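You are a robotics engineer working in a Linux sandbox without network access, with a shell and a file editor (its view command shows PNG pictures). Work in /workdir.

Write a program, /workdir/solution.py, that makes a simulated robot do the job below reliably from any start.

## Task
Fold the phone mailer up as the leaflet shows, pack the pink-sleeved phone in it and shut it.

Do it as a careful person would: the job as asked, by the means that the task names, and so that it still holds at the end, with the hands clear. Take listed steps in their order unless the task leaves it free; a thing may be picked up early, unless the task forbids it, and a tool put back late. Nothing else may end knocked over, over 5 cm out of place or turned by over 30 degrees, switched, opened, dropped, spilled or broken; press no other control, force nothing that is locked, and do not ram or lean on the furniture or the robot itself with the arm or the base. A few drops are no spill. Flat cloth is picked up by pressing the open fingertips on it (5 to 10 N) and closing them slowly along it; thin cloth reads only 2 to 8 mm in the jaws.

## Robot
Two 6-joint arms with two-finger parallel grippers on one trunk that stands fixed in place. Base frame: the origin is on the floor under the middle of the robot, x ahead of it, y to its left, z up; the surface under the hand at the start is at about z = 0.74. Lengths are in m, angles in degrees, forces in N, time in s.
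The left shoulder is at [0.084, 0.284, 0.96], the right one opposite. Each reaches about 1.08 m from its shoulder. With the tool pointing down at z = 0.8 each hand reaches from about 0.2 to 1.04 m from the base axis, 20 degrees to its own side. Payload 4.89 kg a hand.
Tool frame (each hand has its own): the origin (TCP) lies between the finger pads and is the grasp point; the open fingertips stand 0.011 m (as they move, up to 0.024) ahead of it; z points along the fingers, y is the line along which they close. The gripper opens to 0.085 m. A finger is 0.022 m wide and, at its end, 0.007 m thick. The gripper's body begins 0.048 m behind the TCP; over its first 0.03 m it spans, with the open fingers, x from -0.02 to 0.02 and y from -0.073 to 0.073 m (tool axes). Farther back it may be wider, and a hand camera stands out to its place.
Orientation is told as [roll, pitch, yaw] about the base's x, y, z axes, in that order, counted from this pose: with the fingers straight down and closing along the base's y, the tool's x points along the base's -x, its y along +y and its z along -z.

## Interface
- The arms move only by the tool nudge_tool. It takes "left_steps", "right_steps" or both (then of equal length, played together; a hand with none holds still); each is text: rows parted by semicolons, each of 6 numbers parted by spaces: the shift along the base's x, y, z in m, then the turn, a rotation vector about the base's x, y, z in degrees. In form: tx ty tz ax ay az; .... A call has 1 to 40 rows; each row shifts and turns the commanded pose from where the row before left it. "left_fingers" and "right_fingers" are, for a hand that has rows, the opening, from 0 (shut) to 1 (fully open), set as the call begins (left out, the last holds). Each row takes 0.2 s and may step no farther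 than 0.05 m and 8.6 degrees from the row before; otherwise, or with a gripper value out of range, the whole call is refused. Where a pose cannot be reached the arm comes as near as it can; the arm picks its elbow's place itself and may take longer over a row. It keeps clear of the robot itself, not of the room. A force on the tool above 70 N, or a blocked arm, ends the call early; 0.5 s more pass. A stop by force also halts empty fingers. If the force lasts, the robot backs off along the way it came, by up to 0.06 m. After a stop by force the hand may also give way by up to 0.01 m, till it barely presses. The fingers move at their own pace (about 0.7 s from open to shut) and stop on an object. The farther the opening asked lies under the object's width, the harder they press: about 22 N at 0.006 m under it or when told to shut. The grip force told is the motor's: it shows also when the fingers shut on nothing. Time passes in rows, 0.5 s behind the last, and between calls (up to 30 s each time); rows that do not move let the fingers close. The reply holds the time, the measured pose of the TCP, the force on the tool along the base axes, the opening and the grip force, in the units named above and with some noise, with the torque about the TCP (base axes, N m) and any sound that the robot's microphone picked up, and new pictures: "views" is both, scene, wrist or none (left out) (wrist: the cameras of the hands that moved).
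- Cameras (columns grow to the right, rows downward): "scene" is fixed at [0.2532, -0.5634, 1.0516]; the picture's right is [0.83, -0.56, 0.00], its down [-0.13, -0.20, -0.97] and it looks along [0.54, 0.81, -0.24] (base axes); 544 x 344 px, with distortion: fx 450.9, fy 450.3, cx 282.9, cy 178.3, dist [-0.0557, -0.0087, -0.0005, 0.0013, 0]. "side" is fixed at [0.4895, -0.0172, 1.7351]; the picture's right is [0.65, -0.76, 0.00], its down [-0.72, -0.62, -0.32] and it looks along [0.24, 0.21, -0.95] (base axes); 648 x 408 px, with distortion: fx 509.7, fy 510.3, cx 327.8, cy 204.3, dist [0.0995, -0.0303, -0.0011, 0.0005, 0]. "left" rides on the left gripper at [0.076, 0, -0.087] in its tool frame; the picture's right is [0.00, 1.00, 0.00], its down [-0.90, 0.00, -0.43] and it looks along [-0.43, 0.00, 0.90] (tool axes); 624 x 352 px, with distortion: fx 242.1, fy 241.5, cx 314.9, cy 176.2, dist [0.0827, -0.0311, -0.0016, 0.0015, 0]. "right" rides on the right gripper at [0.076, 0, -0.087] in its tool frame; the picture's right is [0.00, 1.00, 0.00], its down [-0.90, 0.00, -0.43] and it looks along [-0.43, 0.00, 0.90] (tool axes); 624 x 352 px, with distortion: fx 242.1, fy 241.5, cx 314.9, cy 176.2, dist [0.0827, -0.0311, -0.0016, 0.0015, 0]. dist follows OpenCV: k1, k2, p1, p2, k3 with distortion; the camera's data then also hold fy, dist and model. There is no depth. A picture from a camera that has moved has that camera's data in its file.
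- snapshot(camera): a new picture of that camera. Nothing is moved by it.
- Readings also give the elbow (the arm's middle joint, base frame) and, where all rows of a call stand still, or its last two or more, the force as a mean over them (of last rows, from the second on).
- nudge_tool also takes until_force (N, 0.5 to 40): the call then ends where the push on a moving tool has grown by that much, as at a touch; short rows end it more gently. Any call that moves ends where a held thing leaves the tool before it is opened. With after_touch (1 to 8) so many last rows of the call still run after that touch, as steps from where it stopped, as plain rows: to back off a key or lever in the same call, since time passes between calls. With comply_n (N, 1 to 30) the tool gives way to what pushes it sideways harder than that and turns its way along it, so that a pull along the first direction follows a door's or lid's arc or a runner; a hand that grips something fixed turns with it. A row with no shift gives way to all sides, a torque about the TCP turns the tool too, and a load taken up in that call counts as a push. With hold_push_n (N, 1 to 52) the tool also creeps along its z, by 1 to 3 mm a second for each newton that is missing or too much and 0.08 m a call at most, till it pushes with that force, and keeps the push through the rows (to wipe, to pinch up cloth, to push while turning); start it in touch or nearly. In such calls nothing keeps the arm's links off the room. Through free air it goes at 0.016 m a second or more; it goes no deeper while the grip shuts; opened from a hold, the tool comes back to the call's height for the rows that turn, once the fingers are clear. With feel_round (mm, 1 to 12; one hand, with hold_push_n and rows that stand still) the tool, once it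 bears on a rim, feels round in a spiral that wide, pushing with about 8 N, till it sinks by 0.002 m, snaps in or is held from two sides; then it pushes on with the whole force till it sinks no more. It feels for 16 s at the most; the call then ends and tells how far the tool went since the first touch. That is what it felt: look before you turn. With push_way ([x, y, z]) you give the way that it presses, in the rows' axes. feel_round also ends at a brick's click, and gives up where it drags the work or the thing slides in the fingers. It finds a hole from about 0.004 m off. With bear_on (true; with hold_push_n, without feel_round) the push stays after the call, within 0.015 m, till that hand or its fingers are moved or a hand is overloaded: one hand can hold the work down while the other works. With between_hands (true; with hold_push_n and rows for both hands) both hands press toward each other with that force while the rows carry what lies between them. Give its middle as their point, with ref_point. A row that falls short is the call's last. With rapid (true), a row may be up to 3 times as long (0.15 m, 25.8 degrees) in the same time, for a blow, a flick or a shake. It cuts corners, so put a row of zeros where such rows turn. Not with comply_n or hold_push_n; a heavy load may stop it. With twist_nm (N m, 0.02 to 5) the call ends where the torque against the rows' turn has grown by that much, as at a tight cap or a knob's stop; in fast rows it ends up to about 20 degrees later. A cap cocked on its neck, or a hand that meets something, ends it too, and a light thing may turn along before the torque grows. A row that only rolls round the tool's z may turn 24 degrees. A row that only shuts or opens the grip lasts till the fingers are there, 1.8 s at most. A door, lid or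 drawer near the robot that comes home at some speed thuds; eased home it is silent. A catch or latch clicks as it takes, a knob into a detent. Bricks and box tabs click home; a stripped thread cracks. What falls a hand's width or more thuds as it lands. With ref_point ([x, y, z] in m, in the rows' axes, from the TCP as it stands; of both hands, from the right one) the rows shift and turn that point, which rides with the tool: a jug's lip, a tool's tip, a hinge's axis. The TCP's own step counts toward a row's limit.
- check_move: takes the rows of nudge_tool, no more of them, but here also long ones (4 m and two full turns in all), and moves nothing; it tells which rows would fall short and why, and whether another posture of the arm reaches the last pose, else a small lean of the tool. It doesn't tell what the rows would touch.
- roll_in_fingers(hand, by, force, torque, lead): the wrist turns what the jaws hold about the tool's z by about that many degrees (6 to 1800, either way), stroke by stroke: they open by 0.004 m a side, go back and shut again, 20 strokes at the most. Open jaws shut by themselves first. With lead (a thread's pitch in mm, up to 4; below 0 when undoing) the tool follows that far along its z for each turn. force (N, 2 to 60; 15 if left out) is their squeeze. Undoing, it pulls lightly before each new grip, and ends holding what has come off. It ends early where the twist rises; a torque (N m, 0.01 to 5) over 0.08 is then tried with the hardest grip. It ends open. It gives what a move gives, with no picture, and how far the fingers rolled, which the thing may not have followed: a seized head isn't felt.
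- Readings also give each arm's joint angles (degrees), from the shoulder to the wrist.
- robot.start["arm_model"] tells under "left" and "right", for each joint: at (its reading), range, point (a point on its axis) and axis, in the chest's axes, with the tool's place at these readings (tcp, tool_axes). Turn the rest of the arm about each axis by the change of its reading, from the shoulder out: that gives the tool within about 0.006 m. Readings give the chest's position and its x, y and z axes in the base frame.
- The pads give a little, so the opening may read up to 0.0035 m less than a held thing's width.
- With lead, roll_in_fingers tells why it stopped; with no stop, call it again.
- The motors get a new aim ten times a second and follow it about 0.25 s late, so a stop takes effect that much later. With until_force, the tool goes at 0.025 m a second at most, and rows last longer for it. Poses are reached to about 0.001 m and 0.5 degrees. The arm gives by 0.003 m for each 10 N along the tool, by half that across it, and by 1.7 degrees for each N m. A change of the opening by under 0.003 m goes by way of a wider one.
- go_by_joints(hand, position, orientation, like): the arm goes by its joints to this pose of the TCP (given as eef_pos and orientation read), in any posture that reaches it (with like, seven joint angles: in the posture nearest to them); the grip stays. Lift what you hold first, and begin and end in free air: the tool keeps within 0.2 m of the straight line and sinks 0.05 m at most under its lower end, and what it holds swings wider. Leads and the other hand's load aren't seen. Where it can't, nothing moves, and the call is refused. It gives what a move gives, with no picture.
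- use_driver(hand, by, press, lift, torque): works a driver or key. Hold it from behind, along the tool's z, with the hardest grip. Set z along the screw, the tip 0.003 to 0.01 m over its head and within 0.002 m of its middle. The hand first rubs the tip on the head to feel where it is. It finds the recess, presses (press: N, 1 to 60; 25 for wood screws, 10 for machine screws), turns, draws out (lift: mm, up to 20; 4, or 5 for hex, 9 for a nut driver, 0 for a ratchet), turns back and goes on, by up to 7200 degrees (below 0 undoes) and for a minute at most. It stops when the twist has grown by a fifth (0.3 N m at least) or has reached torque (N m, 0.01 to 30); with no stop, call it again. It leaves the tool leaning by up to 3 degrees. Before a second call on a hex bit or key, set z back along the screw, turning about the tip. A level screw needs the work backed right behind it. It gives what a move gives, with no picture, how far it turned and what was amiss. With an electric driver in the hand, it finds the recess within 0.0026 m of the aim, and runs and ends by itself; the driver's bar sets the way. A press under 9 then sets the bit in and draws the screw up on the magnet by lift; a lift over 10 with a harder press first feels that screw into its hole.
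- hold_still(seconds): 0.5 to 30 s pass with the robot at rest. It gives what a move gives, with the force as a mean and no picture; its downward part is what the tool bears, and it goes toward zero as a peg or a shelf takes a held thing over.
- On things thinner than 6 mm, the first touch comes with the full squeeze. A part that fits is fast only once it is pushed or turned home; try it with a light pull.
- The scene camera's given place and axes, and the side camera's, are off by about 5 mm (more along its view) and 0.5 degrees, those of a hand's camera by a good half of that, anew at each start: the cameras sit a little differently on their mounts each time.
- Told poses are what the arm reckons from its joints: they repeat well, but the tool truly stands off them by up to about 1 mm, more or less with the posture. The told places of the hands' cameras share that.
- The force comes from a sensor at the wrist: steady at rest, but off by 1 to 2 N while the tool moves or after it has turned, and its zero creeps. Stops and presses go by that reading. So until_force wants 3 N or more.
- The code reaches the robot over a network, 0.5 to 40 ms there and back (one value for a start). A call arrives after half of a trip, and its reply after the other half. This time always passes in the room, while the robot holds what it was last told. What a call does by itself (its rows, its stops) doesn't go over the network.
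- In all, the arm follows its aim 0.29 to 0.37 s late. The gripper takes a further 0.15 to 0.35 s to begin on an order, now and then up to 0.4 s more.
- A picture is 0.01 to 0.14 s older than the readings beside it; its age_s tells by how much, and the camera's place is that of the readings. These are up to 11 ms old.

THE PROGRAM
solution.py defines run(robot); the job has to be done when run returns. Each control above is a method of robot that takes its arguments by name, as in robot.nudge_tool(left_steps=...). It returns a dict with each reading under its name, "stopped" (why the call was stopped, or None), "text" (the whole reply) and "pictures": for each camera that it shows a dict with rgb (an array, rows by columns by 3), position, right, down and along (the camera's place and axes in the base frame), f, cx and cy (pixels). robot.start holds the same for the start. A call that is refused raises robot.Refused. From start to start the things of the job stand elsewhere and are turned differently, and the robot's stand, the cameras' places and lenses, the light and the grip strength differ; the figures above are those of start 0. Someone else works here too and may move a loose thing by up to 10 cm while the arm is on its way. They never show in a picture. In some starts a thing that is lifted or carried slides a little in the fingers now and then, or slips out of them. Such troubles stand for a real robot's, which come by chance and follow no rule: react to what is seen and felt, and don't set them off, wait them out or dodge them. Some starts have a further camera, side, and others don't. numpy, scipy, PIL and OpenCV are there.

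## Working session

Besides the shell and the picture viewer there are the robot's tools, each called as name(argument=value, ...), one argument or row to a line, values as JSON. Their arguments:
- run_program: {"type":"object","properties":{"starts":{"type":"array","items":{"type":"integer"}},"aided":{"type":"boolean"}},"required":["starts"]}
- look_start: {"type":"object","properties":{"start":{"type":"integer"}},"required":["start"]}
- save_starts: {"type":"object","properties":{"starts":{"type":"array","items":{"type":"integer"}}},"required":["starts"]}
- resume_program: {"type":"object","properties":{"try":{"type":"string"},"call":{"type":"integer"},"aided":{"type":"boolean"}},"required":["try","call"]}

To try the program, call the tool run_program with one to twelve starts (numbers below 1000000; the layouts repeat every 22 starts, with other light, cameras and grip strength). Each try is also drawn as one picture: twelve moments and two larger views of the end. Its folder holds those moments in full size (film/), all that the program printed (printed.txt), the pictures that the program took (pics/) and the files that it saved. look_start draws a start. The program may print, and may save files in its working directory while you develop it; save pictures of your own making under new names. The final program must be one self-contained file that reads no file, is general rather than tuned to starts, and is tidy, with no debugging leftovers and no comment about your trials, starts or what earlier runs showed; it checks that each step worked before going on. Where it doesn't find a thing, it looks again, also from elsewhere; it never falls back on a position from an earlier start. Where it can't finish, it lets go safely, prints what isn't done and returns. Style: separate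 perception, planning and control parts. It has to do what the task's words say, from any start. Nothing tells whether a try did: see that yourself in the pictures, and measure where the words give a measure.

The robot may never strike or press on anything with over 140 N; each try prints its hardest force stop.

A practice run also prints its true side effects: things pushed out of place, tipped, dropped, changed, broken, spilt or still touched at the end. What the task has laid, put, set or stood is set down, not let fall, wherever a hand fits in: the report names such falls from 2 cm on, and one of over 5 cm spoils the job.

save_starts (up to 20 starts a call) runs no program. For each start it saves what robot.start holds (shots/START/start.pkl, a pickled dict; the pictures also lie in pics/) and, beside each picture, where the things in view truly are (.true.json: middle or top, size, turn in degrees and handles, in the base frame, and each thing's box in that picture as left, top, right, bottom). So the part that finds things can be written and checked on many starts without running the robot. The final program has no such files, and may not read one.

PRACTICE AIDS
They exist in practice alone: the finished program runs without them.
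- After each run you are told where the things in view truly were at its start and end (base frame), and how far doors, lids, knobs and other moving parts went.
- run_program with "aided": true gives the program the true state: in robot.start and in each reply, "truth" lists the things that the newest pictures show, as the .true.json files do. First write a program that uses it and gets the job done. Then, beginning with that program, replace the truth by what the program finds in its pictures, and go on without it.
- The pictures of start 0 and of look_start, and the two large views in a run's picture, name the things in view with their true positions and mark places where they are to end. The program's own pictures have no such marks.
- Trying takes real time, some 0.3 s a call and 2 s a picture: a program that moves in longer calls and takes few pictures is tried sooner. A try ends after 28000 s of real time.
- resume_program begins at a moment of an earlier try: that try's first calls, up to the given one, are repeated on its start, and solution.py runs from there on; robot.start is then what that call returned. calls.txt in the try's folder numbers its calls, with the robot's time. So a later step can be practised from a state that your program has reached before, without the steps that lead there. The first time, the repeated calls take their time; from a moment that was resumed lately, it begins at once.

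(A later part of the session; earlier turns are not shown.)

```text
truly, parts that move: phone mailer front wall turns from 90 (shut) to 0 (open) degrees: 0 at the start, 0 to 150.7 on the way, 88.9 at the end; phone mailer left front ear turns from 90 (shut) to 0 (open) degrees: -0 at the start, -44.7 to 162.5 on the way, 89.8 at the end; phone mailer left outer wall turns from 90 (shut) to 0 (open) degrees: -0 at the start, -0 to 90.7 on the way, 89.5 at the end; phone mailer left wall top turns from 90 (shut) to 0 (open) degrees: 0 at the start, -0.2 to 99.2 on the way, 88.8 at the end; phone mailer right front ear turns from 90 (shut) to 0 (open) degrees: -0 at the start, -44.7 to 160.4 on the way, 89.5 at the end; phone mailer left inner wall turns from 90 (shut) to 0 (open) degrees: 0 at the start, 0 to 109.5 on the way, 90.4 at the end; phone mailer back wall turns from 90 (shut) to 0 (open) degrees: -0 at the start, -0 to 153.7 on the way, 91.4 at the end; phone mailer right outer wall turns from 90 (shut) to 0 (open) degrees: -0 at the start, -0.1 to 90.8 on the way, 89.5 at the end
The phone is packed and the mailer is shut.

start 231: the program ran to its end; ended at 1031 s after 467 calls; force stops 0; side effects: none; picture: runs/057_start231/film.png
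truly, at the start (base frame, m): phone mailer middle [0.566, -0.563, 0.741], turned -151.0 degrees; pink-sleeved phone middle [0.682, -0.351, 0.75], turned 13.0 degrees; phone mailer inside top [0.568, -0.566, 0.743], turned -151.0 degrees; phone mailer right front ear middle [0.416, -0.549, 0.741], turned to -0.0 degrees (shut 90.0, open 0.0); phone mailer right outer wall middle [0.452, -0.625, 0.741], turned to -0.0 degrees (shut 90.0, open 0.0); phone mailer right wall top middle [0.426, -0.639, 0.741], turned to 0.0 degrees (shut 90.0, open 0.0); phone mailer right inner wall middle [0.4, -0.654, 0.741], turned to 0.0 degrees (shut 90.0, open 0.0); phone mailer front wall middle [0.526, -0.488, 0.741], turned to 0.0 degrees (shut 90.0, open 0.0); phone mailer right back ear middle [0.496, -0.697, 0.741], turned to 0.0 degrees (shut 90.0, open 0.0); phone mailer back wall middle [0.607, -0.638, 0.741], turned to -0.0 degrees (shut 90.0, open 0.0); phone mailer right lid wing middle [0.551, -0.766, 0.741], turned to 0.0 degrees (shut 90.0, open 0.0); phone mailer left front ear middle [0.637, -0.429, 0.741], turned to -0.0 degrees (shut 90.0, open 0.0); phone mailer left outer wall middle [0.681, -0.501, 0.741], turned to -0.0 degrees (shut 90.0, open 0.0); phone mailer lid middle [0.648, -0.712, 0.741], turned to -0.0 degrees (shut 90.0, open 0.0); phone mailer left back ear middle [0.717, -0.577, 0.741], turned to 0.0 degrees (shut 90.0, open 0.0); phone mailer left wall top middle [0.707, -0.486, 0.741], turned to 0.0 degrees (shut 90.0, open 0.0)
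truly, at the end (base frame, m): phone mailer middle [0.665, -0.389, 0.741], turned -86.0 degrees; pink-sleeved phone middle [0.662, -0.385, 0.753], turned 5.0 degrees; phone mailer inside top [0.669, -0.388, 0.743], turned -86.0 degrees; phone mailer tuck flap middle [0.608, -0.392, 0.771], turned to 91.0 degrees (shut 90.0, open 0.0); phone mailer front wall middle [0.605, -0.393, 0.768], turned to 88.9 degrees (shut 90.0, open 0.0); phone mailer lid middle [0.665, -0.389, 0.795], turned to 88.5 degrees (shut 90.0, open 0.0); phone mailer left front ear middle [0.625, -0.291, 0.767], turned to 89.5 degrees (shut 90.0, open 0.0); phone mailer left wall top middle [0.658, -0.289, 0.795], turned to 88.0 degrees (shut 90.0, open 0.0); phone mailer right front ear middle [0.638, -0.491, 0.767], turned to 89.5 degrees (shut 90.0, open 0.0); phone mailer right wall top middle [0.671, -0.489, 0.795], turned to 87.4 degrees (shut 90.0, open 0.0); phone mailer left lid wing middle [0.657, -0.3, 0.776], turned to 100.3 degrees (shut 90.0, open 0.0); phone mailer right lid wing middle [0.669, -0.477, 0.776], turned to 100.6 degrees (shut 90.0, open 0.0); phone mailer left inner wall middle [0.658, -0.292, 0.769], turned to 91.2 degrees (shut 90.0, open 0.0); phone mailer right inner wall middle [0.671, -0.485, 0.769], turned to 91.9 degrees (shut 90.0, open 0.0); phone mailer left outer wall middle [0.658, -0.285, 0.768], turned to 89.5 degrees (shut 90.0, open 0.0); phone mailer right outer wall middle [0.671, -0.492, 0.768], turned to 89.5 degrees (shut 90.0, open 0.0)
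truly, parts that move: phone mailer right front ear turns from 90 (shut) to 0 (open) degrees: -0 at the start, -46.4 to 160.6 on the way, 89.5 at the end; phone mailer right outer wall turns from 90 (shut) to 0 (open) degrees: -0 at the start, -0.1 to 90.9 on the way, 89.5 at the end; phone mailer right wall top turns from 90 (shut) to 0 (open) degrees: 0 at the start, 0 to 99.2 on the way, 87.4 at the end; phone mailer right inner wall turns from 90 (shut) to 0 (open) degrees: 0 at the start, 0 to 109.3 on the way, 91.9 at the end; phone mailer front wall turns from 90 (shut) to 0 (open) degrees: 0 at the start, 0 to 151.1 on the way, 88.9 at the end; phone mailer right back ear turns from 90 (shut) to 0 (open) degrees: 0 at the start, -55.8 to 167.5 on the way, 89.5 at the end; phone mailer back wall turns from 90 (shut) to 0 (open) degrees: -0 at the start, -0 to 153.8 on the way, 91.4 at the end; phone mailer right lid wing turns from 90 (shut) to 0 (open) degrees: 0 at the start, -0.8 to 172 on the way, 100.6 at the end
The phone is packed and the mailer is shut.

start 241: the program ran to its end; ended at 942 s after 434 calls; force stops 0; side effects: none; picture: runs/057_start241/film.png
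truly, at the start (base frame, m): phone mailer middle [0.767, -0.242, 0.741], turned -170.0 degrees; pink-sleeved phone middle [0.956, -0.02, 0.75], turned 170.0 degrees; phone mailer inside top [0.768, -0.246, 0.743], turned -170.0 degrees; phone mailer right lid wing middle [0.686, -0.43, 0.741], turned to 0.0 degrees (shut 90.0, open 0.0); phone mailer right back ear middle [0.657, -0.346, 0.741], turned to 0.0 degrees (shut 90.0, open 0.0); phone mailer right inner wall middle [0.581, -0.274, 0.741], turned to 0.0 degrees (shut 90.0, open 0.0); phone mailer right wall top middle [0.61, -0.269, 0.741], turned to 0.0 degrees (shut 90.0, open 0.0); phone mailer right outer wall middle [0.639, -0.264, 0.741], turned to -0.0 degrees (shut 90.0, open 0.0); phone mailer lid middle [0.796, -0.409, 0.741], turned to -0.0 degrees (shut 90.0, open 0.0); phone mailer back wall middle [0.782, -0.327, 0.741], turned to -0.0 degrees (shut 90.0, open 0.0); phone mailer tuck flap middle [0.809, -0.488, 0.741], turned to -0.0 degrees (shut 90.0, open 0.0); phone mailer right front ear middle [0.629, -0.18, 0.741], turned to -0.0 degrees (shut 90.0, open 0.0); phone mailer front wall middle [0.753, -0.158, 0.741], turned to 0.0 degrees (shut 90.0, open 0.0); phone mailer left front ear middle [0.877, -0.138, 0.741], turned to -0.0 degrees (shut 90.0, open 0.0); phone mailer left lid wing middle [0.906, -0.392, 0.741], turned to 0.0 degrees (shut 90.0, open 0.0); phone mailer left back ear middle [0.906, -0.304, 0.741], turned to 0.0 degrees (shut 90.0, open 0.0)
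truly, at the end (base frame, m): phone mailer middle [0.655, -0.338, 0.741], turned 110.0 degrees; pink-sleeved phone middle [0.664, -0.333, 0.753], turned -156.0 degrees; phone mailer inside top [0.651, -0.34, 0.743], turned 110.0 degrees; phone mailer back wall middle [0.6, -0.359, 0.768], turned to 91.4 degrees (shut 90.0, open 0.0); phone mailer lid middle [0.655, -0.339, 0.795], turned to 87.6 degrees (shut 90.0, open 0.0); phone mailer right wall top middle [0.62, -0.244, 0.795], turned to 89.2 degrees (shut 90.0, open 0.0); phone mailer right back ear middle [0.59, -0.256, 0.766], turned to 89.9 degrees (shut 90.0, open 0.0); phone mailer right lid wing middle [0.626, -0.255, 0.776], turned to 100.4 degrees (shut 90.0, open 0.0); phone mailer right inner wall middle [0.622, -0.248, 0.769], turned to 90.0 degrees (shut 90.0, open 0.0); phone mailer right outer wall middle [0.619, -0.241, 0.768], turned to 89.5 degrees (shut 90.0, open 0.0); phone mailer left wall top middle [0.689, -0.433, 0.795], turned to 87.9 degrees (shut 90.0, open 0.0); phone mailer left back ear middle [0.659, -0.444, 0.766], turned to 89.5 degrees (shut 90.0, open 0.0); phone mailer left lid wing middle [0.687, -0.423, 0.776], turned to 95.0 degrees (shut 90.0, open 0.0); phone mailer right front ear middle [0.652, -0.233, 0.767], turned to 89.8 degrees (shut 90.0, open 0.0); phone mailer left inner wall middle [0.688, -0.429, 0.769], turned to 91.3 degrees (shut 90.0, open 0.0); phone mailer left outer wall middle [0.69, -0.436, 0.768], turned to 89.5 degrees (shut 90.0, open 0.0)
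truly, parts that move: phone mailer right lid wing turns from 90 (shut) to 0 (open) degrees: 0 at the start, 0 to 172 on the way, 100.4 at the end; phone mailer right back ear turns from 90 (shut) to 0 (open) degrees: 0 at the start, -50.2 to 163.2 on the way, 89.9 at the end; phone mailer right inner wall turns from 90 (shut) to 0 (open) degrees: 0 at the start, 0 to 104.9 on the way, 90 at the end; phone mailer right wall top turns from 90 (shut) to 0 (open) degrees: 0 at the start, 0 to 99.1 on the way, 89.2 at the end; phone mailer right outer wall turns from 90 (shut) to 0 (open) degrees: -0 at the start, -0 to 90.8 on the way, 89.5 at the end; phone mailer lid turns from 90 (shut) to 0 (open) degrees: -0 at the start, -48.3 to 87.7 on the way, 87.6 at the end; phone mailer back wall turns from 90 (shut) to 0 (open) degrees: -0 at the start, -0 to 153.2 on the way, 91.4 at the end; phone mailer tuck flap turns from 90 (shut) to 0 (open) degrees: -0 at the start, -0 to 111 on the way, 91.8 at the end
The phone is packed and the mailer is shut.

start 221: the program ran to its end; ended at 818 s after 394 calls; force stops 0; side effects: none; picture: runs/057_start221/film.png
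truly, at the start (base frame, m): phone mailer middle [0.759, 0.046, 0.741], turned -129.0 degrees; pink-sleeved phone middle [0.74, 0.314, 0.75], turned 128.0 degrees; phone mailer inside top [0.762, 0.044, 0.743], turned -129.0 degrees; phone mailer right inner wall middle [0.64, -0.101, 0.741], turned to 0.0 degrees (shut 90.0, open 0.0); phone mailer right wall top middle [0.659, -0.078, 0.741], turned to 0.0 degrees (shut 90.0, open 0.0); phone mailer right front ear middle [0.615, 0.002, 0.741], turned to -0.0 degrees (shut 90.0, open 0.0); phone mailer right outer wall middle [0.677, -0.055, 0.741], turned to -0.0 degrees (shut 90.0, open 0.0); phone mailer right back ear middle [0.745, -0.105, 0.741], turned to 0.0 degrees (shut 90.0, open 0.0); phone mailer front wall middle [0.693, 0.1, 0.741], turned to 0.0 degrees (shut 90.0, open 0.0); phone mailer right lid wing middle [0.822, -0.148, 0.741], turned to 0.0 degrees (shut 90.0, open 0.0); phone mailer back wall middle [0.826, -0.008, 0.741], turned to -0.0 degrees (shut 90.0, open 0.0); phone mailer lid middle [0.891, -0.061, 0.741], turned to -0.0 degrees (shut 90.0, open 0.0); phone mailer left front ear middle [0.773, 0.197, 0.741], turned to -0.0 degrees (shut 90.0, open 0.0)
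truly, at the end (base frame, m): phone mailer middle [0.678, -0.031, 0.741], turned -87.0 degrees; pink-sleeved phone middle [0.675, -0.035, 0.753], turned -178.0 degrees; phone mailer inside top [0.682, -0.031, 0.743], turned -87.0 degrees; phone mailer right front ear middle [0.649, -0.132, 0.767], turned to 90.0 degrees (shut 90.0, open 0.0); phone mailer right wall top middle [0.682, -0.131, 0.795], turned to 89.0 degrees (shut 90.0, open 0.0); phone mailer tuck flap middle [0.621, -0.033, 0.771], turned to 90.9 degrees (shut 90.0, open 0.0); phone mailer front wall middle [0.618, -0.034, 0.768], turned to 88.9 degrees (shut 90.0, open 0.0); phone mailer left front ear middle [0.64, 0.068, 0.767], turned to 89.5 degrees (shut 90.0, open 0.0); phone mailer right lid wing middle [0.68, -0.119, 0.775], turned to 100.7 degrees (shut 90.0, open 0.0); phone mailer left wall top middle [0.673, 0.069, 0.795], turned to 88.5 degrees (shut 90.0, open 0.0); phone mailer right outer wall middle [0.682, -0.134, 0.768], turned to 89.5 degrees (shut 90.0, open 0.0); phone mailer right inner wall middle [0.682, -0.127, 0.769], turned to 90.2 degrees (shut 90.0, open 0.0); phone mailer left lid wing middle [0.672, 0.057, 0.775], turned to 100.5 degrees (shut 90.0, open 0.0); phone mailer left outer wall middle [0.673, 0.073, 0.768], turned to 89.5 degrees (shut 90.0, open 0.0); phone mailer lid middle [0.678, -0.031, 0.794], turned to 88.7 degrees (shut 90.0, open 0.0); phone mailer left inner wall middle [0.673, 0.065, 0.769], turned to 90.7 degrees (shut 90.0, open 0.0)
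truly, parts that move: phone mailer right inner wall turns from 90 (shut) to 0 (open) degrees: 0 at the start, 0 to 107.2 on the way, 90.2 at the end; phone mailer right wall top turns from 90 (shut) to 0 (open) degrees: 0 at the start, -1.1 to 98.4 on the way, 89 at the end; phone mailer right front ear turns from 90 (shut) to 0 (open) degrees: -0 at the start, -38.9 to 162 on the way, 90 at the end; phone mailer right outer wall turns from 90 (shut) to 0 (open) degrees: -0 at the start, -0 to 90.7 on the way, 89.5 at the end; phone mailer right back ear turns from 90 (shut) to 0 (open) degrees: 0 at the start, -50.8 to 161.1 on the way, 90 at the end; phone mailer front wall turns from 90 (shut) to 0 (open) degrees: 0 at the start, -0.6 to 149.2 on the way, 88.9 at the end; phone mailer right lid wing turns from 90 (shut) to 0 (open) degrees: 0 at the start, -0.1 to 172 on the way, 100.7 at the end; phone mailer back wall turns from 90 (shut) to 0 (open) degrees: -0 at the start, -0 to 153.6 on the way, 91.4 at the end
The phone is packed and the mailer is shut.

start 222: the program ran to its end; ended at 838 s after 411 calls; force stops 0; side effects: none; picture: runs/057_start222/film.png
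truly, at the start (base frame, m): phone mailer middle [0.763, -0.014, 0.741], turned -110.0 degrees; pink-sleeved phone middle [0.815, 0.348, 0.75], turned 106.0 degrees; phone mailer inside top [0.767, -0.015, 0.743], turned -110.0 degrees; phone mailer right front ear middle [0.642, -0.104, 0.741], turned to -0.0 degrees (shut 90.0, open 0.0); phone mailer right wall top middle [0.709, -0.164, 0.741], turned to 0.0 degrees (shut 90.0, open 0.0); phone mailer right inner wall middle [0.699, -0.192, 0.741], turned to 0.0 degrees (shut 90.0, open 0.0); phone mailer right outer wall middle [0.719, -0.136, 0.741], turned to -0.0 degrees (shut 90.0, open 0.0); phone mailer front wall middle [0.683, 0.015, 0.741], turned to 0.0 degrees (shut 90.0, open 0.0); phone mailer right back ear middle [0.8, -0.161, 0.741], turned to 0.0 degrees (shut 90.0, open 0.0); phone mailer back wall middle [0.844, -0.043, 0.741], turned to -0.0 degrees (shut 90.0, open 0.0); phone mailer left front ear middle [0.727, 0.133, 0.741], turned to -0.0 degrees (shut 90.0, open 0.0); phone mailer left inner wall middle [0.828, 0.164, 0.741], turned to 0.0 degrees (shut 90.0, open 0.0); phone mailer left wall top middle [0.818, 0.136, 0.741], turned to 0.0 degrees (shut 90.0, open 0.0); phone mailer left outer wall middle [0.807, 0.108, 0.741], turned to -0.0 degrees (shut 90.0, open 0.0); phone mailer right lid wing middle [0.887, -0.177, 0.741], turned to 0.0 degrees (shut 90.0, open 0.0); phone mailer lid middle [0.923, -0.071, 0.741], turned to -0.0 degrees (shut 90.0, open 0.0)
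truly, at the end (base frame, m): phone mailer middle [0.686, 0.043, 0.741], turned -94.0 degrees; pink-sleeved phone middle [0.684, 0.043, 0.753], turned 176.0 degrees; phone mailer inside top [0.69, 0.043, 0.743], turned -94.0 degrees; phone mailer left front ear middle [0.66, 0.145, 0.767], turned to 89.7 degrees (shut 90.0, open 0.0); phone mailer left wall top middle [0.693, 0.143, 0.795], turned to 89.4 degrees (shut 90.0, open 0.0); phone mailer tuck flap middle [0.63, 0.047, 0.771], turned to 90.8 degrees (shut 90.0, open 0.0); phone mailer front wall middle [0.627, 0.048, 0.768], turned to 88.9 degrees (shut 90.0, open 0.0); phone mailer left lid wing middle [0.691, 0.132, 0.775], turned to 100.8 degrees (shut 90.0, open 0.0); phone mailer right front ear middle [0.646, -0.054, 0.767], turned to 89.5 degrees (shut 90.0, open 0.0); phone mailer left outer wall middle [0.693, 0.147, 0.768], turned to 89.5 degrees (shut 90.0, open 0.0); phone mailer left inner wall middle [0.693, 0.139, 0.769], turned to 89.8 degrees (shut 90.0, open 0.0); phone mailer right wall top middle [0.679, -0.057, 0.795], turned to 87.2 degrees (shut 90.0, open 0.0); phone mailer lid middle [0.686, 0.043, 0.794], turned to 88.8 degrees (shut 90.0, open 0.0); phone mailer right outer wall middle [0.679, -0.06, 0.768], turned to 89.5 degrees (shut 90.0, open 0.0); phone mailer right lid wing middle [0.678, -0.045, 0.775], turned to 100.4 degrees (shut 90.0, open 0.0); phone mailer right inner wall middle [0.679, -0.053, 0.769], turned to 92.0 degrees (shut 90.0, open 0.0)
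truly, parts that move: phone mailer right front ear turns from 90 (shut) to 0 (open) degrees: -0 at the start, -40.8 to 162.4 on the way, 89.5 at the end; phone mailer right wall top turns from 90 (shut) to 0 (open) degrees: 0 at the start, 0 to 98.3 on the way, 87.2 at the end; phone mailer right inner wall turns from 90 (shut) to 0 (open) degrees: 0 at the start, 0 to 108.8 on the way, 92 at the end; phone mailer right outer wall turns from 90 (shut) to 0 (open) degrees: -0 at the start, -0 to 91 on the way, 89.5 at the end; phone mailer front wall turns from 90 (shut) to 0 (open) degrees: 0 at the start, -0.2 to 149.7 on the way, 88.9 at the end; phone mailer right back ear turns from 90 (shut) to 0 (open) degrees: 0 at the start, -53.1 to 161.8 on the way, 89.5 at the end; phone mailer back wall turns from 90 (shut) to 0 (open) degrees: -0 at the start, -0 to 153 on the way, 91.4 at the end; phone mailer left front ear turns from 90 (shut) to 0 (open) degrees: -0 at the start, -40.8 to 158.2 on the way, 89.7 at the end
The phone is packed and the mailer is shut.

start 225: the program ran to its end; ended at 838 s after 409 calls; force stops 0; side effects: none; picture: runs/057_start225/film.png
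truly, at the start (base frame, m): phone mailer middle [0.752, 0.131, 0.741], turned -71.0 degrees; pink-sleeved phone middle [0.857, 0.428, 0.75], turned 55.0 degrees; phone mailer inside top [0.756, 0.133, 0.743], turned -71.0 degrees; phone mailer left inner wall middle [0.69, 0.31, 0.741], turned to 0.0 degrees (shut 90.0, open 0.0); phone mailer left wall top middle [0.699, 0.282, 0.741], turned to 0.0 degrees (shut 90.0, open 0.0); phone mailer right front ear middle [0.714, -0.015, 0.741], turned to -0.0 degrees (shut 90.0, open 0.0); phone mailer left outer wall middle [0.709, 0.254, 0.741], turned to -0.0 degrees (shut 90.0, open 0.0); phone mailer left front ear middle [0.631, 0.222, 0.741], turned to -0.0 degrees (shut 90.0, open 0.0); phone mailer left back ear middle [0.79, 0.278, 0.741], turned to 0.0 degrees (shut 90.0, open 0.0); phone mailer front wall middle [0.672, 0.103, 0.741], turned to 0.0 degrees (shut 90.0, open 0.0); phone mailer right outer wall middle [0.795, 0.009, 0.741], turned to -0.0 degrees (shut 90.0, open 0.0); phone mailer right wall top middle [0.805, -0.02, 0.741], turned to 0.0 degrees (shut 90.0, open 0.0); phone mailer right inner wall middle [0.815, -0.047, 0.741], turned to 0.0 degrees (shut 90.0, open 0.0); phone mailer left lid wing middle [0.877, 0.293, 0.741], turned to 0.0 degrees (shut 90.0, open 0.0); phone mailer back wall middle [0.833, 0.16, 0.741], turned to -0.0 degrees (shut 90.0, open 0.0); phone mailer right back ear middle [0.873, 0.04, 0.741], turned to 0.0 degrees (shut 90.0, open 0.0)
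truly, at the end (base frame, m): phone mailer middle [0.684, 0.04, 0.741], turned -89.0 degrees; pink-sleeved phone middle [0.681, 0.044, 0.753], turned 1.0 degrees; phone mailer inside top [0.688, 0.04, 0.743], turned -89.0 degrees; phone mailer left front ear middle [0.65, 0.14, 0.767], turned to 89.6 degrees (shut 90.0, open 0.0); phone mailer left wall top middle [0.683, 0.141, 0.795], turned to 88.9 degrees (shut 90.0, open 0.0); phone mailer tuck flap middle [0.628, 0.04, 0.771], turned to 91.0 degrees (shut 90.0, open 0.0); phone mailer front wall middle [0.625, 0.04, 0.768], turned to 88.9 degrees (shut 90.0, open 0.0); phone mailer left lid wing middle [0.682, 0.129, 0.776], turned to 100.5 degrees (shut 90.0, open 0.0); phone mailer left outer wall middle [0.683, 0.144, 0.768], turned to 89.5 degrees (shut 90.0, open 0.0); phone mailer left inner wall middle [0.683, 0.137, 0.769], turned to 90.3 degrees (shut 90.0, open 0.0); phone mailer right front ear middle [0.652, -0.06, 0.767], turned to 89.5 degrees (shut 90.0, open 0.0); phone mailer right wall top middle [0.686, -0.06, 0.795], turned to 88.2 degrees (shut 90.0, open 0.0); phone mailer lid middle [0.685, 0.04, 0.795], turned to 88.5 degrees (shut 90.0, open 0.0); phone mailer left back ear middle [0.715, 0.141, 0.766], turned to 89.5 degrees (shut 90.0, open 0.0); phone mailer right lid wing middle [0.684, -0.048, 0.776], turned to 100.5 degrees (shut 90.0, open 0.0); phone mailer right outer wall middle [0.686, -0.063, 0.768], turned to 89.5 degrees (shut 90.0, open 0.0)
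truly, parts that move: phone mailer left inner wall turns from 90 (shut) to 0 (open) degrees: 0 at the start, 0 to 105.3 on the way, 90.3 at the end; phone mailer left wall top turns from 90 (shut) to 0 (open) degrees: 0 at the start, 0 to 98.6 on the way, 88.9 at the end; phone mailer right front ear turns from 90 (shut) to 0 (open) degrees: -0 at the start, -39.5 to 163.5 on the way, 89.5 at the end; phone mailer left outer wall turns from 90 (shut) to 0 (open) degrees: -0 at the start, -0 to 90.7 on the way, 89.5 at the end; phone mailer left front ear turns from 90 (shut) to 0 (open) degrees: -0 at the start, -39.5 to 162.1 on the way, 89.6 at the end; phone mailer left back ear turns from 90 (shut) to 0 (open) degrees: 0 at the start, -50 to 160.7 on the way, 89.5 at the end; phone mailer front wall turns from 90 (shut) to 0 (open) degrees: 0 at the start, -0.2 to 149.3 on the way, 88.9 at the end; phone mailer right outer wall turns from 90 (shut) to 0 (open) degrees: -0 at the start, -0 to 90.9 on the way, 89.5 at the end
The phone is packed and the mailer is shut.

start 236: the program ran to its end; ended at 816 s after 408 calls; force stops 0; side effects: none; picture: runs/057_start236/film.png
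truly, at the start (base frame, m): phone mailer middle [0.765, -0.032, 0.741], turned -116.0 degrees; pink-sleeved phone middle [0.78, 0.383, 0.75], turned -30.0 degrees; phone mailer inside top [0.768, -0.034, 0.743], turned -116.0 degrees; phone mailer right front ear middle [0.634, -0.108, 0.741], turned to -0.0 degrees (shut 90.0, open 0.0); phone mailer right inner wall middle [0.681, -0.202, 0.741], turned to 0.0 degrees (shut 90.0, open 0.0); phone mailer right wall top middle [0.694, -0.176, 0.741], turned to 0.0 degrees (shut 90.0, open 0.0); phone mailer right outer wall middle [0.707, -0.149, 0.741], turned to -0.0 degrees (shut 90.0, open 0.0); phone mailer left front ear middle [0.745, 0.118, 0.741], turned to -0.0 degrees (shut 90.0, open 0.0); phone mailer front wall middle [0.688, 0.005, 0.741], turned to 0.0 degrees (shut 90.0, open 0.0); phone mailer right back ear middle [0.785, -0.182, 0.741], turned to 0.0 degrees (shut 90.0, open 0.0); phone mailer left inner wall middle [0.848, 0.137, 0.741], turned to 0.0 degrees (shut 90.0, open 0.0); phone mailer left wall top middle [0.835, 0.111, 0.741], turned to 0.0 degrees (shut 90.0, open 0.0)
truly, at the end (base frame, m): phone mailer middle [0.679, -0.044, 0.741], turned -92.0 degrees; pink-sleeved phone middle [0.676, -0.04, 0.753], turned -1.0 degrees; phone mailer inside top [0.683, -0.044, 0.743], turned -92.0 degrees; phone mailer right front ear middle [0.643, -0.143, 0.767], turned to 89.8 degrees (shut 90.0, open 0.0); phone mailer right wall top middle [0.676, -0.144, 0.795], turned to 88.0 degrees (shut 90.0, open 0.0); phone mailer tuck flap middle [0.622, -0.043, 0.771], turned to 91.0 degrees (shut 90.0, open 0.0); phone mailer front wall middle [0.62, -0.042, 0.768], turned to 88.9 degrees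 (shut 90.0, open 0.0); phone mailer right lid wing middle [0.675, -0.133, 0.776], turned to 100.3 degrees (shut 90.0, open 0.0); phone mailer right outer wall middle [0.676, -0.148, 0.768], turned to 89.5 degrees (shut 90.0, open 0.0); phone mailer right inner wall middle [0.676, -0.141, 0.769], turned to 91.2 degrees (shut 90.0, open 0.0); phone mailer left front ear middle [0.648, 0.057, 0.767], turned to 89.5 degrees (shut 90.0, open 0.0); phone mailer lid middle [0.679, -0.044, 0.795], turned to 88.5 degrees (shut 90.0, open 0.0); phone mailer left wall top middle [0.682, 0.056, 0.795], turned to 87.8 degrees (shut 90.0, open 0.0); phone mailer right back ear middle [0.709, -0.145, 0.766], turned to 89.9 degrees (shut 90.0, open 0.0); phone mailer left lid wing middle [0.68, 0.044, 0.776], turned to 100.3 degrees (shut 90.0, open 0.0); phone mailer left outer wall middle [0.682, 0.059, 0.768], turned to 89.5 degrees (shut 90.0, open 0.0)
truly, parts that move: phone mailer right front ear turns from 90 (shut) to 0 (open) degrees: -0 at the start, -46.2 to 159.7 on the way, 89.8 at the end; phone mailer right inner wall turns from 90 (shut) to 0 (open) degrees: 0 at the start, 0 to 109.5 on the way, 91.2 at the end; phone mailer right wall top turns from 90 (shut) to 0 (open) degrees: 0 at the start, -0.3 to 98.2 on the way, 88 at the end; phone mailer right outer wall turns from 90 (shut) to 0 (open) degrees: -0 at the start, -0.1 to 90.8 on the way, 89.5 at the end; phone mailer left front ear turns from 90 (shut) to 0 (open) degrees: -0 at the start, -46.2 to 164.8 on the way, 89.5 at the end; phone mailer front wall turns from 90 (shut) to 0 (open) degrees: 0 at the start, -0.3 to 151.1 on the way, 88.9 at the end; phone mailer right back ear turns from 90 (shut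) to 0 (open) degrees: 0 at the start, -49.9 to 164.1 on the way, 89.9 at the end; phone mailer left inner wall turns from 90 (shut) to 0 (open) degrees: 0 at the start, 0 to 109 on the way, 91.5 at the end
The phone is packed and the mailer is shut.

start 220: the program ran to its end; ended at 850 s after 418 calls; force stops 0; side effects: none; picture: runs/057_start220/film.png
truly, at the start (base frame, m): phone mailer middle [0.734, 0.03, 0.741], turned -112.0 degrees; pink-sleeved phone middle [0.656, 0.398, 0.75], turned -143.0 degrees; phone mailer inside top [0.737, 0.029, 0.743], turned -112.0 degrees; phone mailer right front ear middle [0.609, -0.055, 0.741], turned to -0.0 degrees (shut 90.0, open 0.0); phone mailer right inner wall middle [0.663, -0.145, 0.741], turned to 0.0 degrees (shut 90.0, open 0.0); phone mailer right wall top middle [0.674, -0.118, 0.741], turned to 0.0 degrees (shut 90.0, open 0.0); phone mailer right outer wall middle [0.685, -0.09, 0.741], turned to -0.0 degrees (shut 90.0, open 0.0); phone mailer front wall middle [0.654, 0.062, 0.741], turned to 0.0 degrees (shut 90.0, open 0.0); phone mailer right back ear middle [0.765, -0.118, 0.741], turned to 0.0 degrees (shut 90.0, open 0.0); phone mailer back wall middle [0.813, -0.002, 0.741], turned to -0.0 degrees (shut 90.0, open 0.0); phone mailer left front ear middle [0.702, 0.178, 0.741], turned to -0.0 degrees (shut 90.0, open 0.0); phone mailer right lid wing middle [0.851, -0.137, 0.741], turned to 0.0 degrees (shut 90.0, open 0.0); phone mailer left inner wall middle [0.804, 0.206, 0.741], turned to 0.0 degrees (shut 90.0, open 0.0); phone mailer left wall top middle [0.793, 0.179, 0.741], turned to 0.0 degrees (shut 90.0, open 0.0); phone mailer left outer wall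 middle [0.782, 0.151, 0.741], turned to -0.0 degrees (shut 90.0, open 0.0); phone mailer lid middle [0.891, -0.033, 0.741], turned to -0.0 degrees (shut 90.0, open 0.0)
truly, at the end (base frame, m): phone mailer middle [0.67, 0.039, 0.741], turned -93.0 degrees; pink-sleeved phone middle [0.67, 0.039, 0.753], turned 176.0 degrees; phone mailer inside top [0.674, 0.039, 0.743], turned -93.0 degrees; phone mailer left front ear middle [0.643, 0.141, 0.767], turned to 89.5 degrees (shut 90.0, open 0.0); phone mailer left wall top middle [0.676, 0.139, 0.795], turned to 89.0 degrees (shut 90.0, open 0.0); phone mailer tuck flap middle [0.614, 0.043, 0.772], turned to 91.4 degrees (shut 90.0, open 0.0); phone mailer front wall middle [0.611, 0.043, 0.768], turned to 89.0 degrees (shut 90.0, open 0.0); phone mailer left lid wing middle [0.674, 0.128, 0.776], turned to 100.4 degrees (shut 90.0, open 0.0); phone mailer right front ear middle [0.631, -0.059, 0.767], turned to 89.5 degrees (shut 90.0, open 0.0); phone mailer left outer wall middle [0.676, 0.143, 0.768], turned to 89.5 degrees (shut 90.0, open 0.0); phone mailer left inner wall middle [0.676, 0.135, 0.769], turned to 90.2 degrees (shut 90.0, open 0.0); phone mailer right wall top middle [0.664, -0.061, 0.795], turned to 86.8 degrees (shut 90.0, open 0.0); phone mailer lid middle [0.67, 0.039, 0.795], turned to 88.2 degrees (shut 90.0, open 0.0); phone mailer right lid wing middle [0.663, -0.049, 0.776], turned to 100.6 degrees (shut 90.0, open 0.0); phone mailer right outer wall middle [0.664, -0.064, 0.768], turned to 89.5 degrees (shut 90.0, open 0.0); phone mailer right inner wall middle [0.664, -0.057, 0.769], turned to 92.4 degrees (shut 90.0, open 0.0)
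truly, parts that move: phone mailer right front ear turns from 90 (shut) to 0 (open) degrees: -0 at the start, -43.3 to 159.2 on the way, 89.5 at the end; phone mailer right inner wall turns from 90 (shut) to 0 (open) degrees: 0 at the start, 0 to 105.2 on the way, 92.4 at the end; phone mailer right wall top turns from 90 (shut) to 0 (open) degrees: 0 at the start, 0 to 98.8 on the way, 86.8 at the end; phone mailer right outer wall turns from 90 (shut) to 0 (open) degrees: -0 at the start, -0 to 90.9 on the way, 89.5 at the end; phone mailer front wall turns from 90 (shut) to 0 (open) degrees: 0 at the start, 0 to 150.3 on the way, 89 at the end; phone mailer right back ear turns from 90 (shut) to 0 (open) degrees: 0 at the start, -53.5 to 163.4 on the way, 89.5 at the end; phone mailer back wall turns from 90 (shut) to 0 (open) degrees: -0 at the start, -0 to 153.1 on the way, 91.4 at the end; phone mailer left front ear turns from 90 (shut) to 0 (open) degrees: -0 at the start, -43.3 to 159.5 on the way, 89.5 at the end
The phone is packed and the mailer is shut.

start 233: the program ran to its end; ended at 818 s after 398 calls; force stops 0; side effects: none; picture: runs/057_start233/film.png
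truly, at the start (base frame, m): phone mailer middle [0.731, -0.047, 0.741], turned -76.0 degrees; pink-sleeved phone middle [0.792, 0.327, 0.75], turned 166.0 degrees; phone mailer inside top [0.735, -0.046, 0.743], turned -76.0 degrees; phone mailer right front ear middle [0.68, -0.189, 0.741], turned to -0.0 degrees (shut 90.0, open 0.0); phone mailer front wall middle [0.648, -0.068, 0.741], turned to 0.0 degrees (shut 90.0, open 0.0); phone mailer right outer wall middle [0.763, -0.173, 0.741], turned to -0.0 degrees (shut 90.0, open 0.0); phone mailer right wall top middle [0.77, -0.202, 0.741], turned to 0.0 degrees (shut 90.0, open 0.0); phone mailer right inner wall middle [0.777, -0.23, 0.741], turned to 0.0 degrees (shut 90.0, open 0.0); phone mailer left inner wall middle [0.684, 0.137, 0.741], turned to 0.0 degrees (shut 90.0, open 0.0); phone mailer right back ear middle [0.843, -0.148, 0.741], turned to 0.0 degrees (shut 90.0, open 0.0); phone mailer left front ear middle [0.618, 0.055, 0.741], turned to -0.0 degrees (shut 90.0, open 0.0); phone mailer back wall middle [0.814, -0.026, 0.741], turned to -0.0 degrees (shut 90.0, open 0.0); phone mailer left wall top middle [0.692, 0.108, 0.741], turned to 0.0 degrees (shut 90.0, open 0.0); phone mailer left outer wall middle [0.699, 0.079, 0.741], turned to -0.0 degrees (shut 90.0, open 0.0); phone mailer left back ear middle [0.782, 0.096, 0.741], turned to 0.0 degrees (shut 90.0, open 0.0); phone mailer right lid wing middle [0.924, -0.113, 0.741], turned to 0.0 degrees (shut 90.0, open 0.0)
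truly, at the end (base frame, m): phone mailer middle [0.664, -0.041, 0.741], turned -90.0 degrees; pink-sleeved phone middle [0.663, -0.045, 0.753], turned 180.0 degrees; phone mailer inside top [0.668, -0.041, 0.743], turned -90.0 degrees; phone mailer right front ear middle [0.631, -0.141, 0.767], turned to 89.7 degrees (shut 90.0, open 0.0); phone mailer right wall top middle [0.665, -0.141, 0.795], turned to 88.8 degrees (shut 90.0, open 0.0); phone mailer tuck flap middle [0.608, -0.041, 0.771], turned to 90.9 degrees (shut 90.0, open 0.0); phone mailer front wall middle [0.605, -0.041, 0.768], turned to 88.9 degrees (shut 90.0, open 0.0); phone mailer right lid wing middle [0.663, -0.13, 0.775], turned to 100.4 degrees (shut 90.0, open 0.0); phone mailer right outer wall middle [0.665, -0.145, 0.768], turned to 89.5 degrees (shut 90.0, open 0.0); phone mailer right inner wall middle [0.665, -0.137, 0.769], turned to 90.5 degrees (shut 90.0, open 0.0); phone mailer left front ear middle [0.63, 0.059, 0.767], turned to 89.5 degrees (shut 90.0, open 0.0); phone mailer left wall top middle [0.664, 0.059, 0.795], turned to 87.6 degrees (shut 90.0, open 0.0); phone mailer lid middle [0.665, -0.041, 0.794], turned to 88.7 degrees (shut 90.0, open 0.0); phone mailer right back ear middle [0.697, -0.141, 0.766], turned to 89.8 degrees (shut 90.0, open 0.0); phone mailer left lid wing middle [0.663, 0.047, 0.775], turned to 100.5 degrees (shut 90.0, open 0.0); phone mailer left outer wall middle [0.664, 0.062, 0.768], turned to 89.5 degrees (shut 90.0, open 0.0)
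truly, parts that move: phone mailer right front ear turns from 90 (shut) to 0 (open) degrees: -0 at the start, -41.5 to 162.4 on the way, 89.7 at the end; phone mailer front wall turns from 90 (shut) to 0 (open) degrees: 0 at the start, 0 to 149.8 on the way, 88.9 at the end; phone mailer right outer wall turns from 90 (shut) to 0 (open) degrees: -0 at the start, -0.1 to 90.7 on the way, 89.5 at the end; phone mailer right wall top turns from 90 (shut) to 0 (open) degrees: 0 at the start, 0 to 99.2 on the way, 88.8 at the end; phone mailer right inner wall turns from 90 (shut) to 0 (open) degrees: 0 at the start, 0 to 104.7 on the way, 90.5 at the end; phone mailer left inner wall turns from 90 (shut) to 0 (open) degrees: 0 at the start, 0 to 109.9 on the way, 91.6 at the end; phone mailer right back ear turns from 90 (shut) to 0 (open) degrees: 0 at the start, -49.8 to 160.4 on the way, 89.8 at the end; phone mailer left front ear turns from 90 (shut) to 0 (open) degrees: -0 at the start, -41.5 to 161.4 on the way, 89.5 at the end
The phone is packed and the mailer is shut.

start 237: the program ran to its end; ended at 841 s after 403 calls; force stops 0; side effects: none; picture: runs/057_start237/film.png
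truly, at the start (base frame, m): phone mailer middle [0.719, 0.006, 0.741], turned -80.0 degrees; pink-sleeved phone middle [0.782, 0.346, 0.75], turned 81.0 degrees; phone mailer inside top [0.723, 0.007, 0.743], turned -80.0 degrees; phone mailer right front ear middle [0.659, -0.132, 0.741], turned to -0.0 degrees (shut 90.0, open 0.0); phone mailer right wall top middle [0.747, -0.151, 0.741], turned to 0.0 degrees (shut 90.0, open 0.0); phone mailer right inner wall middle [0.753, -0.18, 0.741], turned to 0.0 degrees (shut 90.0, open 0.0); phone mailer right outer wall middle [0.742, -0.122, 0.741], turned to -0.0 degrees (shut 90.0, open 0.0); phone mailer right back ear middle [0.824, -0.103, 0.741], turned to 0.0 degrees (shut 90.0, open 0.0); phone mailer front wall middle [0.635, -0.009, 0.741], turned to 0.0 degrees (shut 90.0, open 0.0); phone mailer left inner wall middle [0.686, 0.193, 0.741], turned to 0.0 degrees (shut 90.0, open 0.0); phone mailer left wall top middle [0.691, 0.164, 0.741], turned to 0.0 degrees (shut 90.0, open 0.0); phone mailer back wall middle [0.804, 0.021, 0.741], turned to -0.0 degrees (shut 90.0, open 0.0); phone mailer right lid wing middle [0.907, -0.073, 0.741], turned to 0.0 degrees (shut 90.0, open 0.0); phone mailer left outer wall middle [0.696, 0.134, 0.741], turned to -0.0 degrees (shut 90.0, open 0.0); phone mailer left front ear middle [0.614, 0.115, 0.741], turned to -0.0 degrees (shut 90.0, open 0.0); phone mailer left back ear middle [0.78, 0.145, 0.741], turned to 0.0 degrees (shut 90.0, open 0.0)
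truly, at the end (base frame, m): phone mailer middle [0.662, 0.024, 0.741], turned -95.0 degrees; pink-sleeved phone middle [0.661, 0.031, 0.753], turned -5.0 degrees; phone mailer inside top [0.666, 0.024, 0.743], turned -95.0 degrees; phone mailer left front ear middle [0.637, 0.127, 0.768], turned to 89.8 degrees (shut 90.0, open 0.0); phone mailer left wall top middle [0.67, 0.124, 0.795], turned to 88.6 degrees (shut 90.0, open 0.0); phone mailer right front ear middle [0.62, -0.073, 0.768], turned to 89.5 degrees (shut 90.0, open 0.0); phone mailer tuck flap middle [0.606, 0.029, 0.771], turned to 90.8 degrees (shut 90.0, open 0.0); phone mailer front wall middle [0.603, 0.029, 0.768], turned to 88.1 degrees (shut 90.0, open 0.0); phone mailer right wall top middle [0.654, -0.076, 0.795], turned to 88.5 degrees (shut 90.0, open 0.0); phone mailer left lid wing middle [0.668, 0.112, 0.775], turned to 101.1 degrees (shut 90.0, open 0.0); phone mailer left outer wall middle [0.671, 0.128, 0.768], turned to 89.5 degrees (shut 90.0, open 0.0); phone mailer left inner wall middle [0.67, 0.12, 0.769], turned to 90.6 degrees (shut 90.0, open 0.0); phone mailer right lid wing middle [0.654, -0.064, 0.775], turned to 101.0 degrees (shut 90.0, open 0.0); phone mailer right outer wall middle [0.654, -0.079, 0.768], turned to 89.5 degrees (shut 90.0, open 0.0); phone mailer right inner wall middle [0.654, -0.072, 0.769], turned to 90.7 degrees (shut 90.0, open 0.0); phone mailer lid middle [0.662, 0.024, 0.794], turned to 88.7 degrees (shut 90.0, open 0.0)
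truly, parts that move: phone mailer right front ear turns from 90 (shut) to 0 (open) degrees: -0 at the start, -40.5 to 160.8 on the way, 89.5 at the end; phone mailer right wall top turns from 90 (shut) to 0 (open) degrees: 0 at the start, -0.1 to 98.3 on the way, 88.5 at the end; phone mailer right inner wall turns from 90 (shut) to 0 (open) degrees: 0 at the start, 0 to 102.8 on the way, 90.7 at the end; phone mailer right outer wall turns from 90 (shut) to 0 (open) degrees: -0 at the start, -0 to 90.9 on the way, 89.5 at the end; phone mailer right back ear turns from 90 (shut) to 0 (open) degrees: 0 at the start, -53.3 to 162.1 on the way, 89.5 at the end; phone mailer front wall turns from 90 (shut) to 0 (open) degrees: 0 at the start, 0 to 149.6 on the way, 88.1 at the end; phone mailer left inner wall turns from 90 (shut) to 0 (open) degrees: 0 at the start, 0 to 108.9 on the way, 90.6 at the end; phone mailer left wall top turns from 90 (shut) to 0 (open) degrees: 0 at the start, -0.1 to 98.7 on the way, 88.6 at the end
The phone is packed and the mailer is shut.
```

```bash
cd /workdir && python3 - <<'E'
import glob, os
from PIL import Image, ImageDraw
ds=sorted(glob.glob('runs/057_start*'))
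W,H=468,264
im=Image.new('RGB',(W*3,H*4))
for i,d in enumerate(ds):
    p=sorted(glob.glob(d+'/pics/*.png'))[-1]
    t=Image.open(p).convert('RGB').resize((W,H))
    ImageDraw.Draw(t).text((5,5),d.split('_')[-1]+' '+os.path.basename(p),fill=(255,0,0))
    im.paste(t,((i%3)*W,(i//3)*H))
im.save('tmp/ends057.png')
E
cat runs/057_start*/printed.txt | sort | uniq -c; md5sum solution.py; cp solution.py tmp/good_057.py
```

```text
     12 The phone is packed and the mailer is shut.
58b02fc1871cb7c2a7104bcb09208b23  solution.py
```

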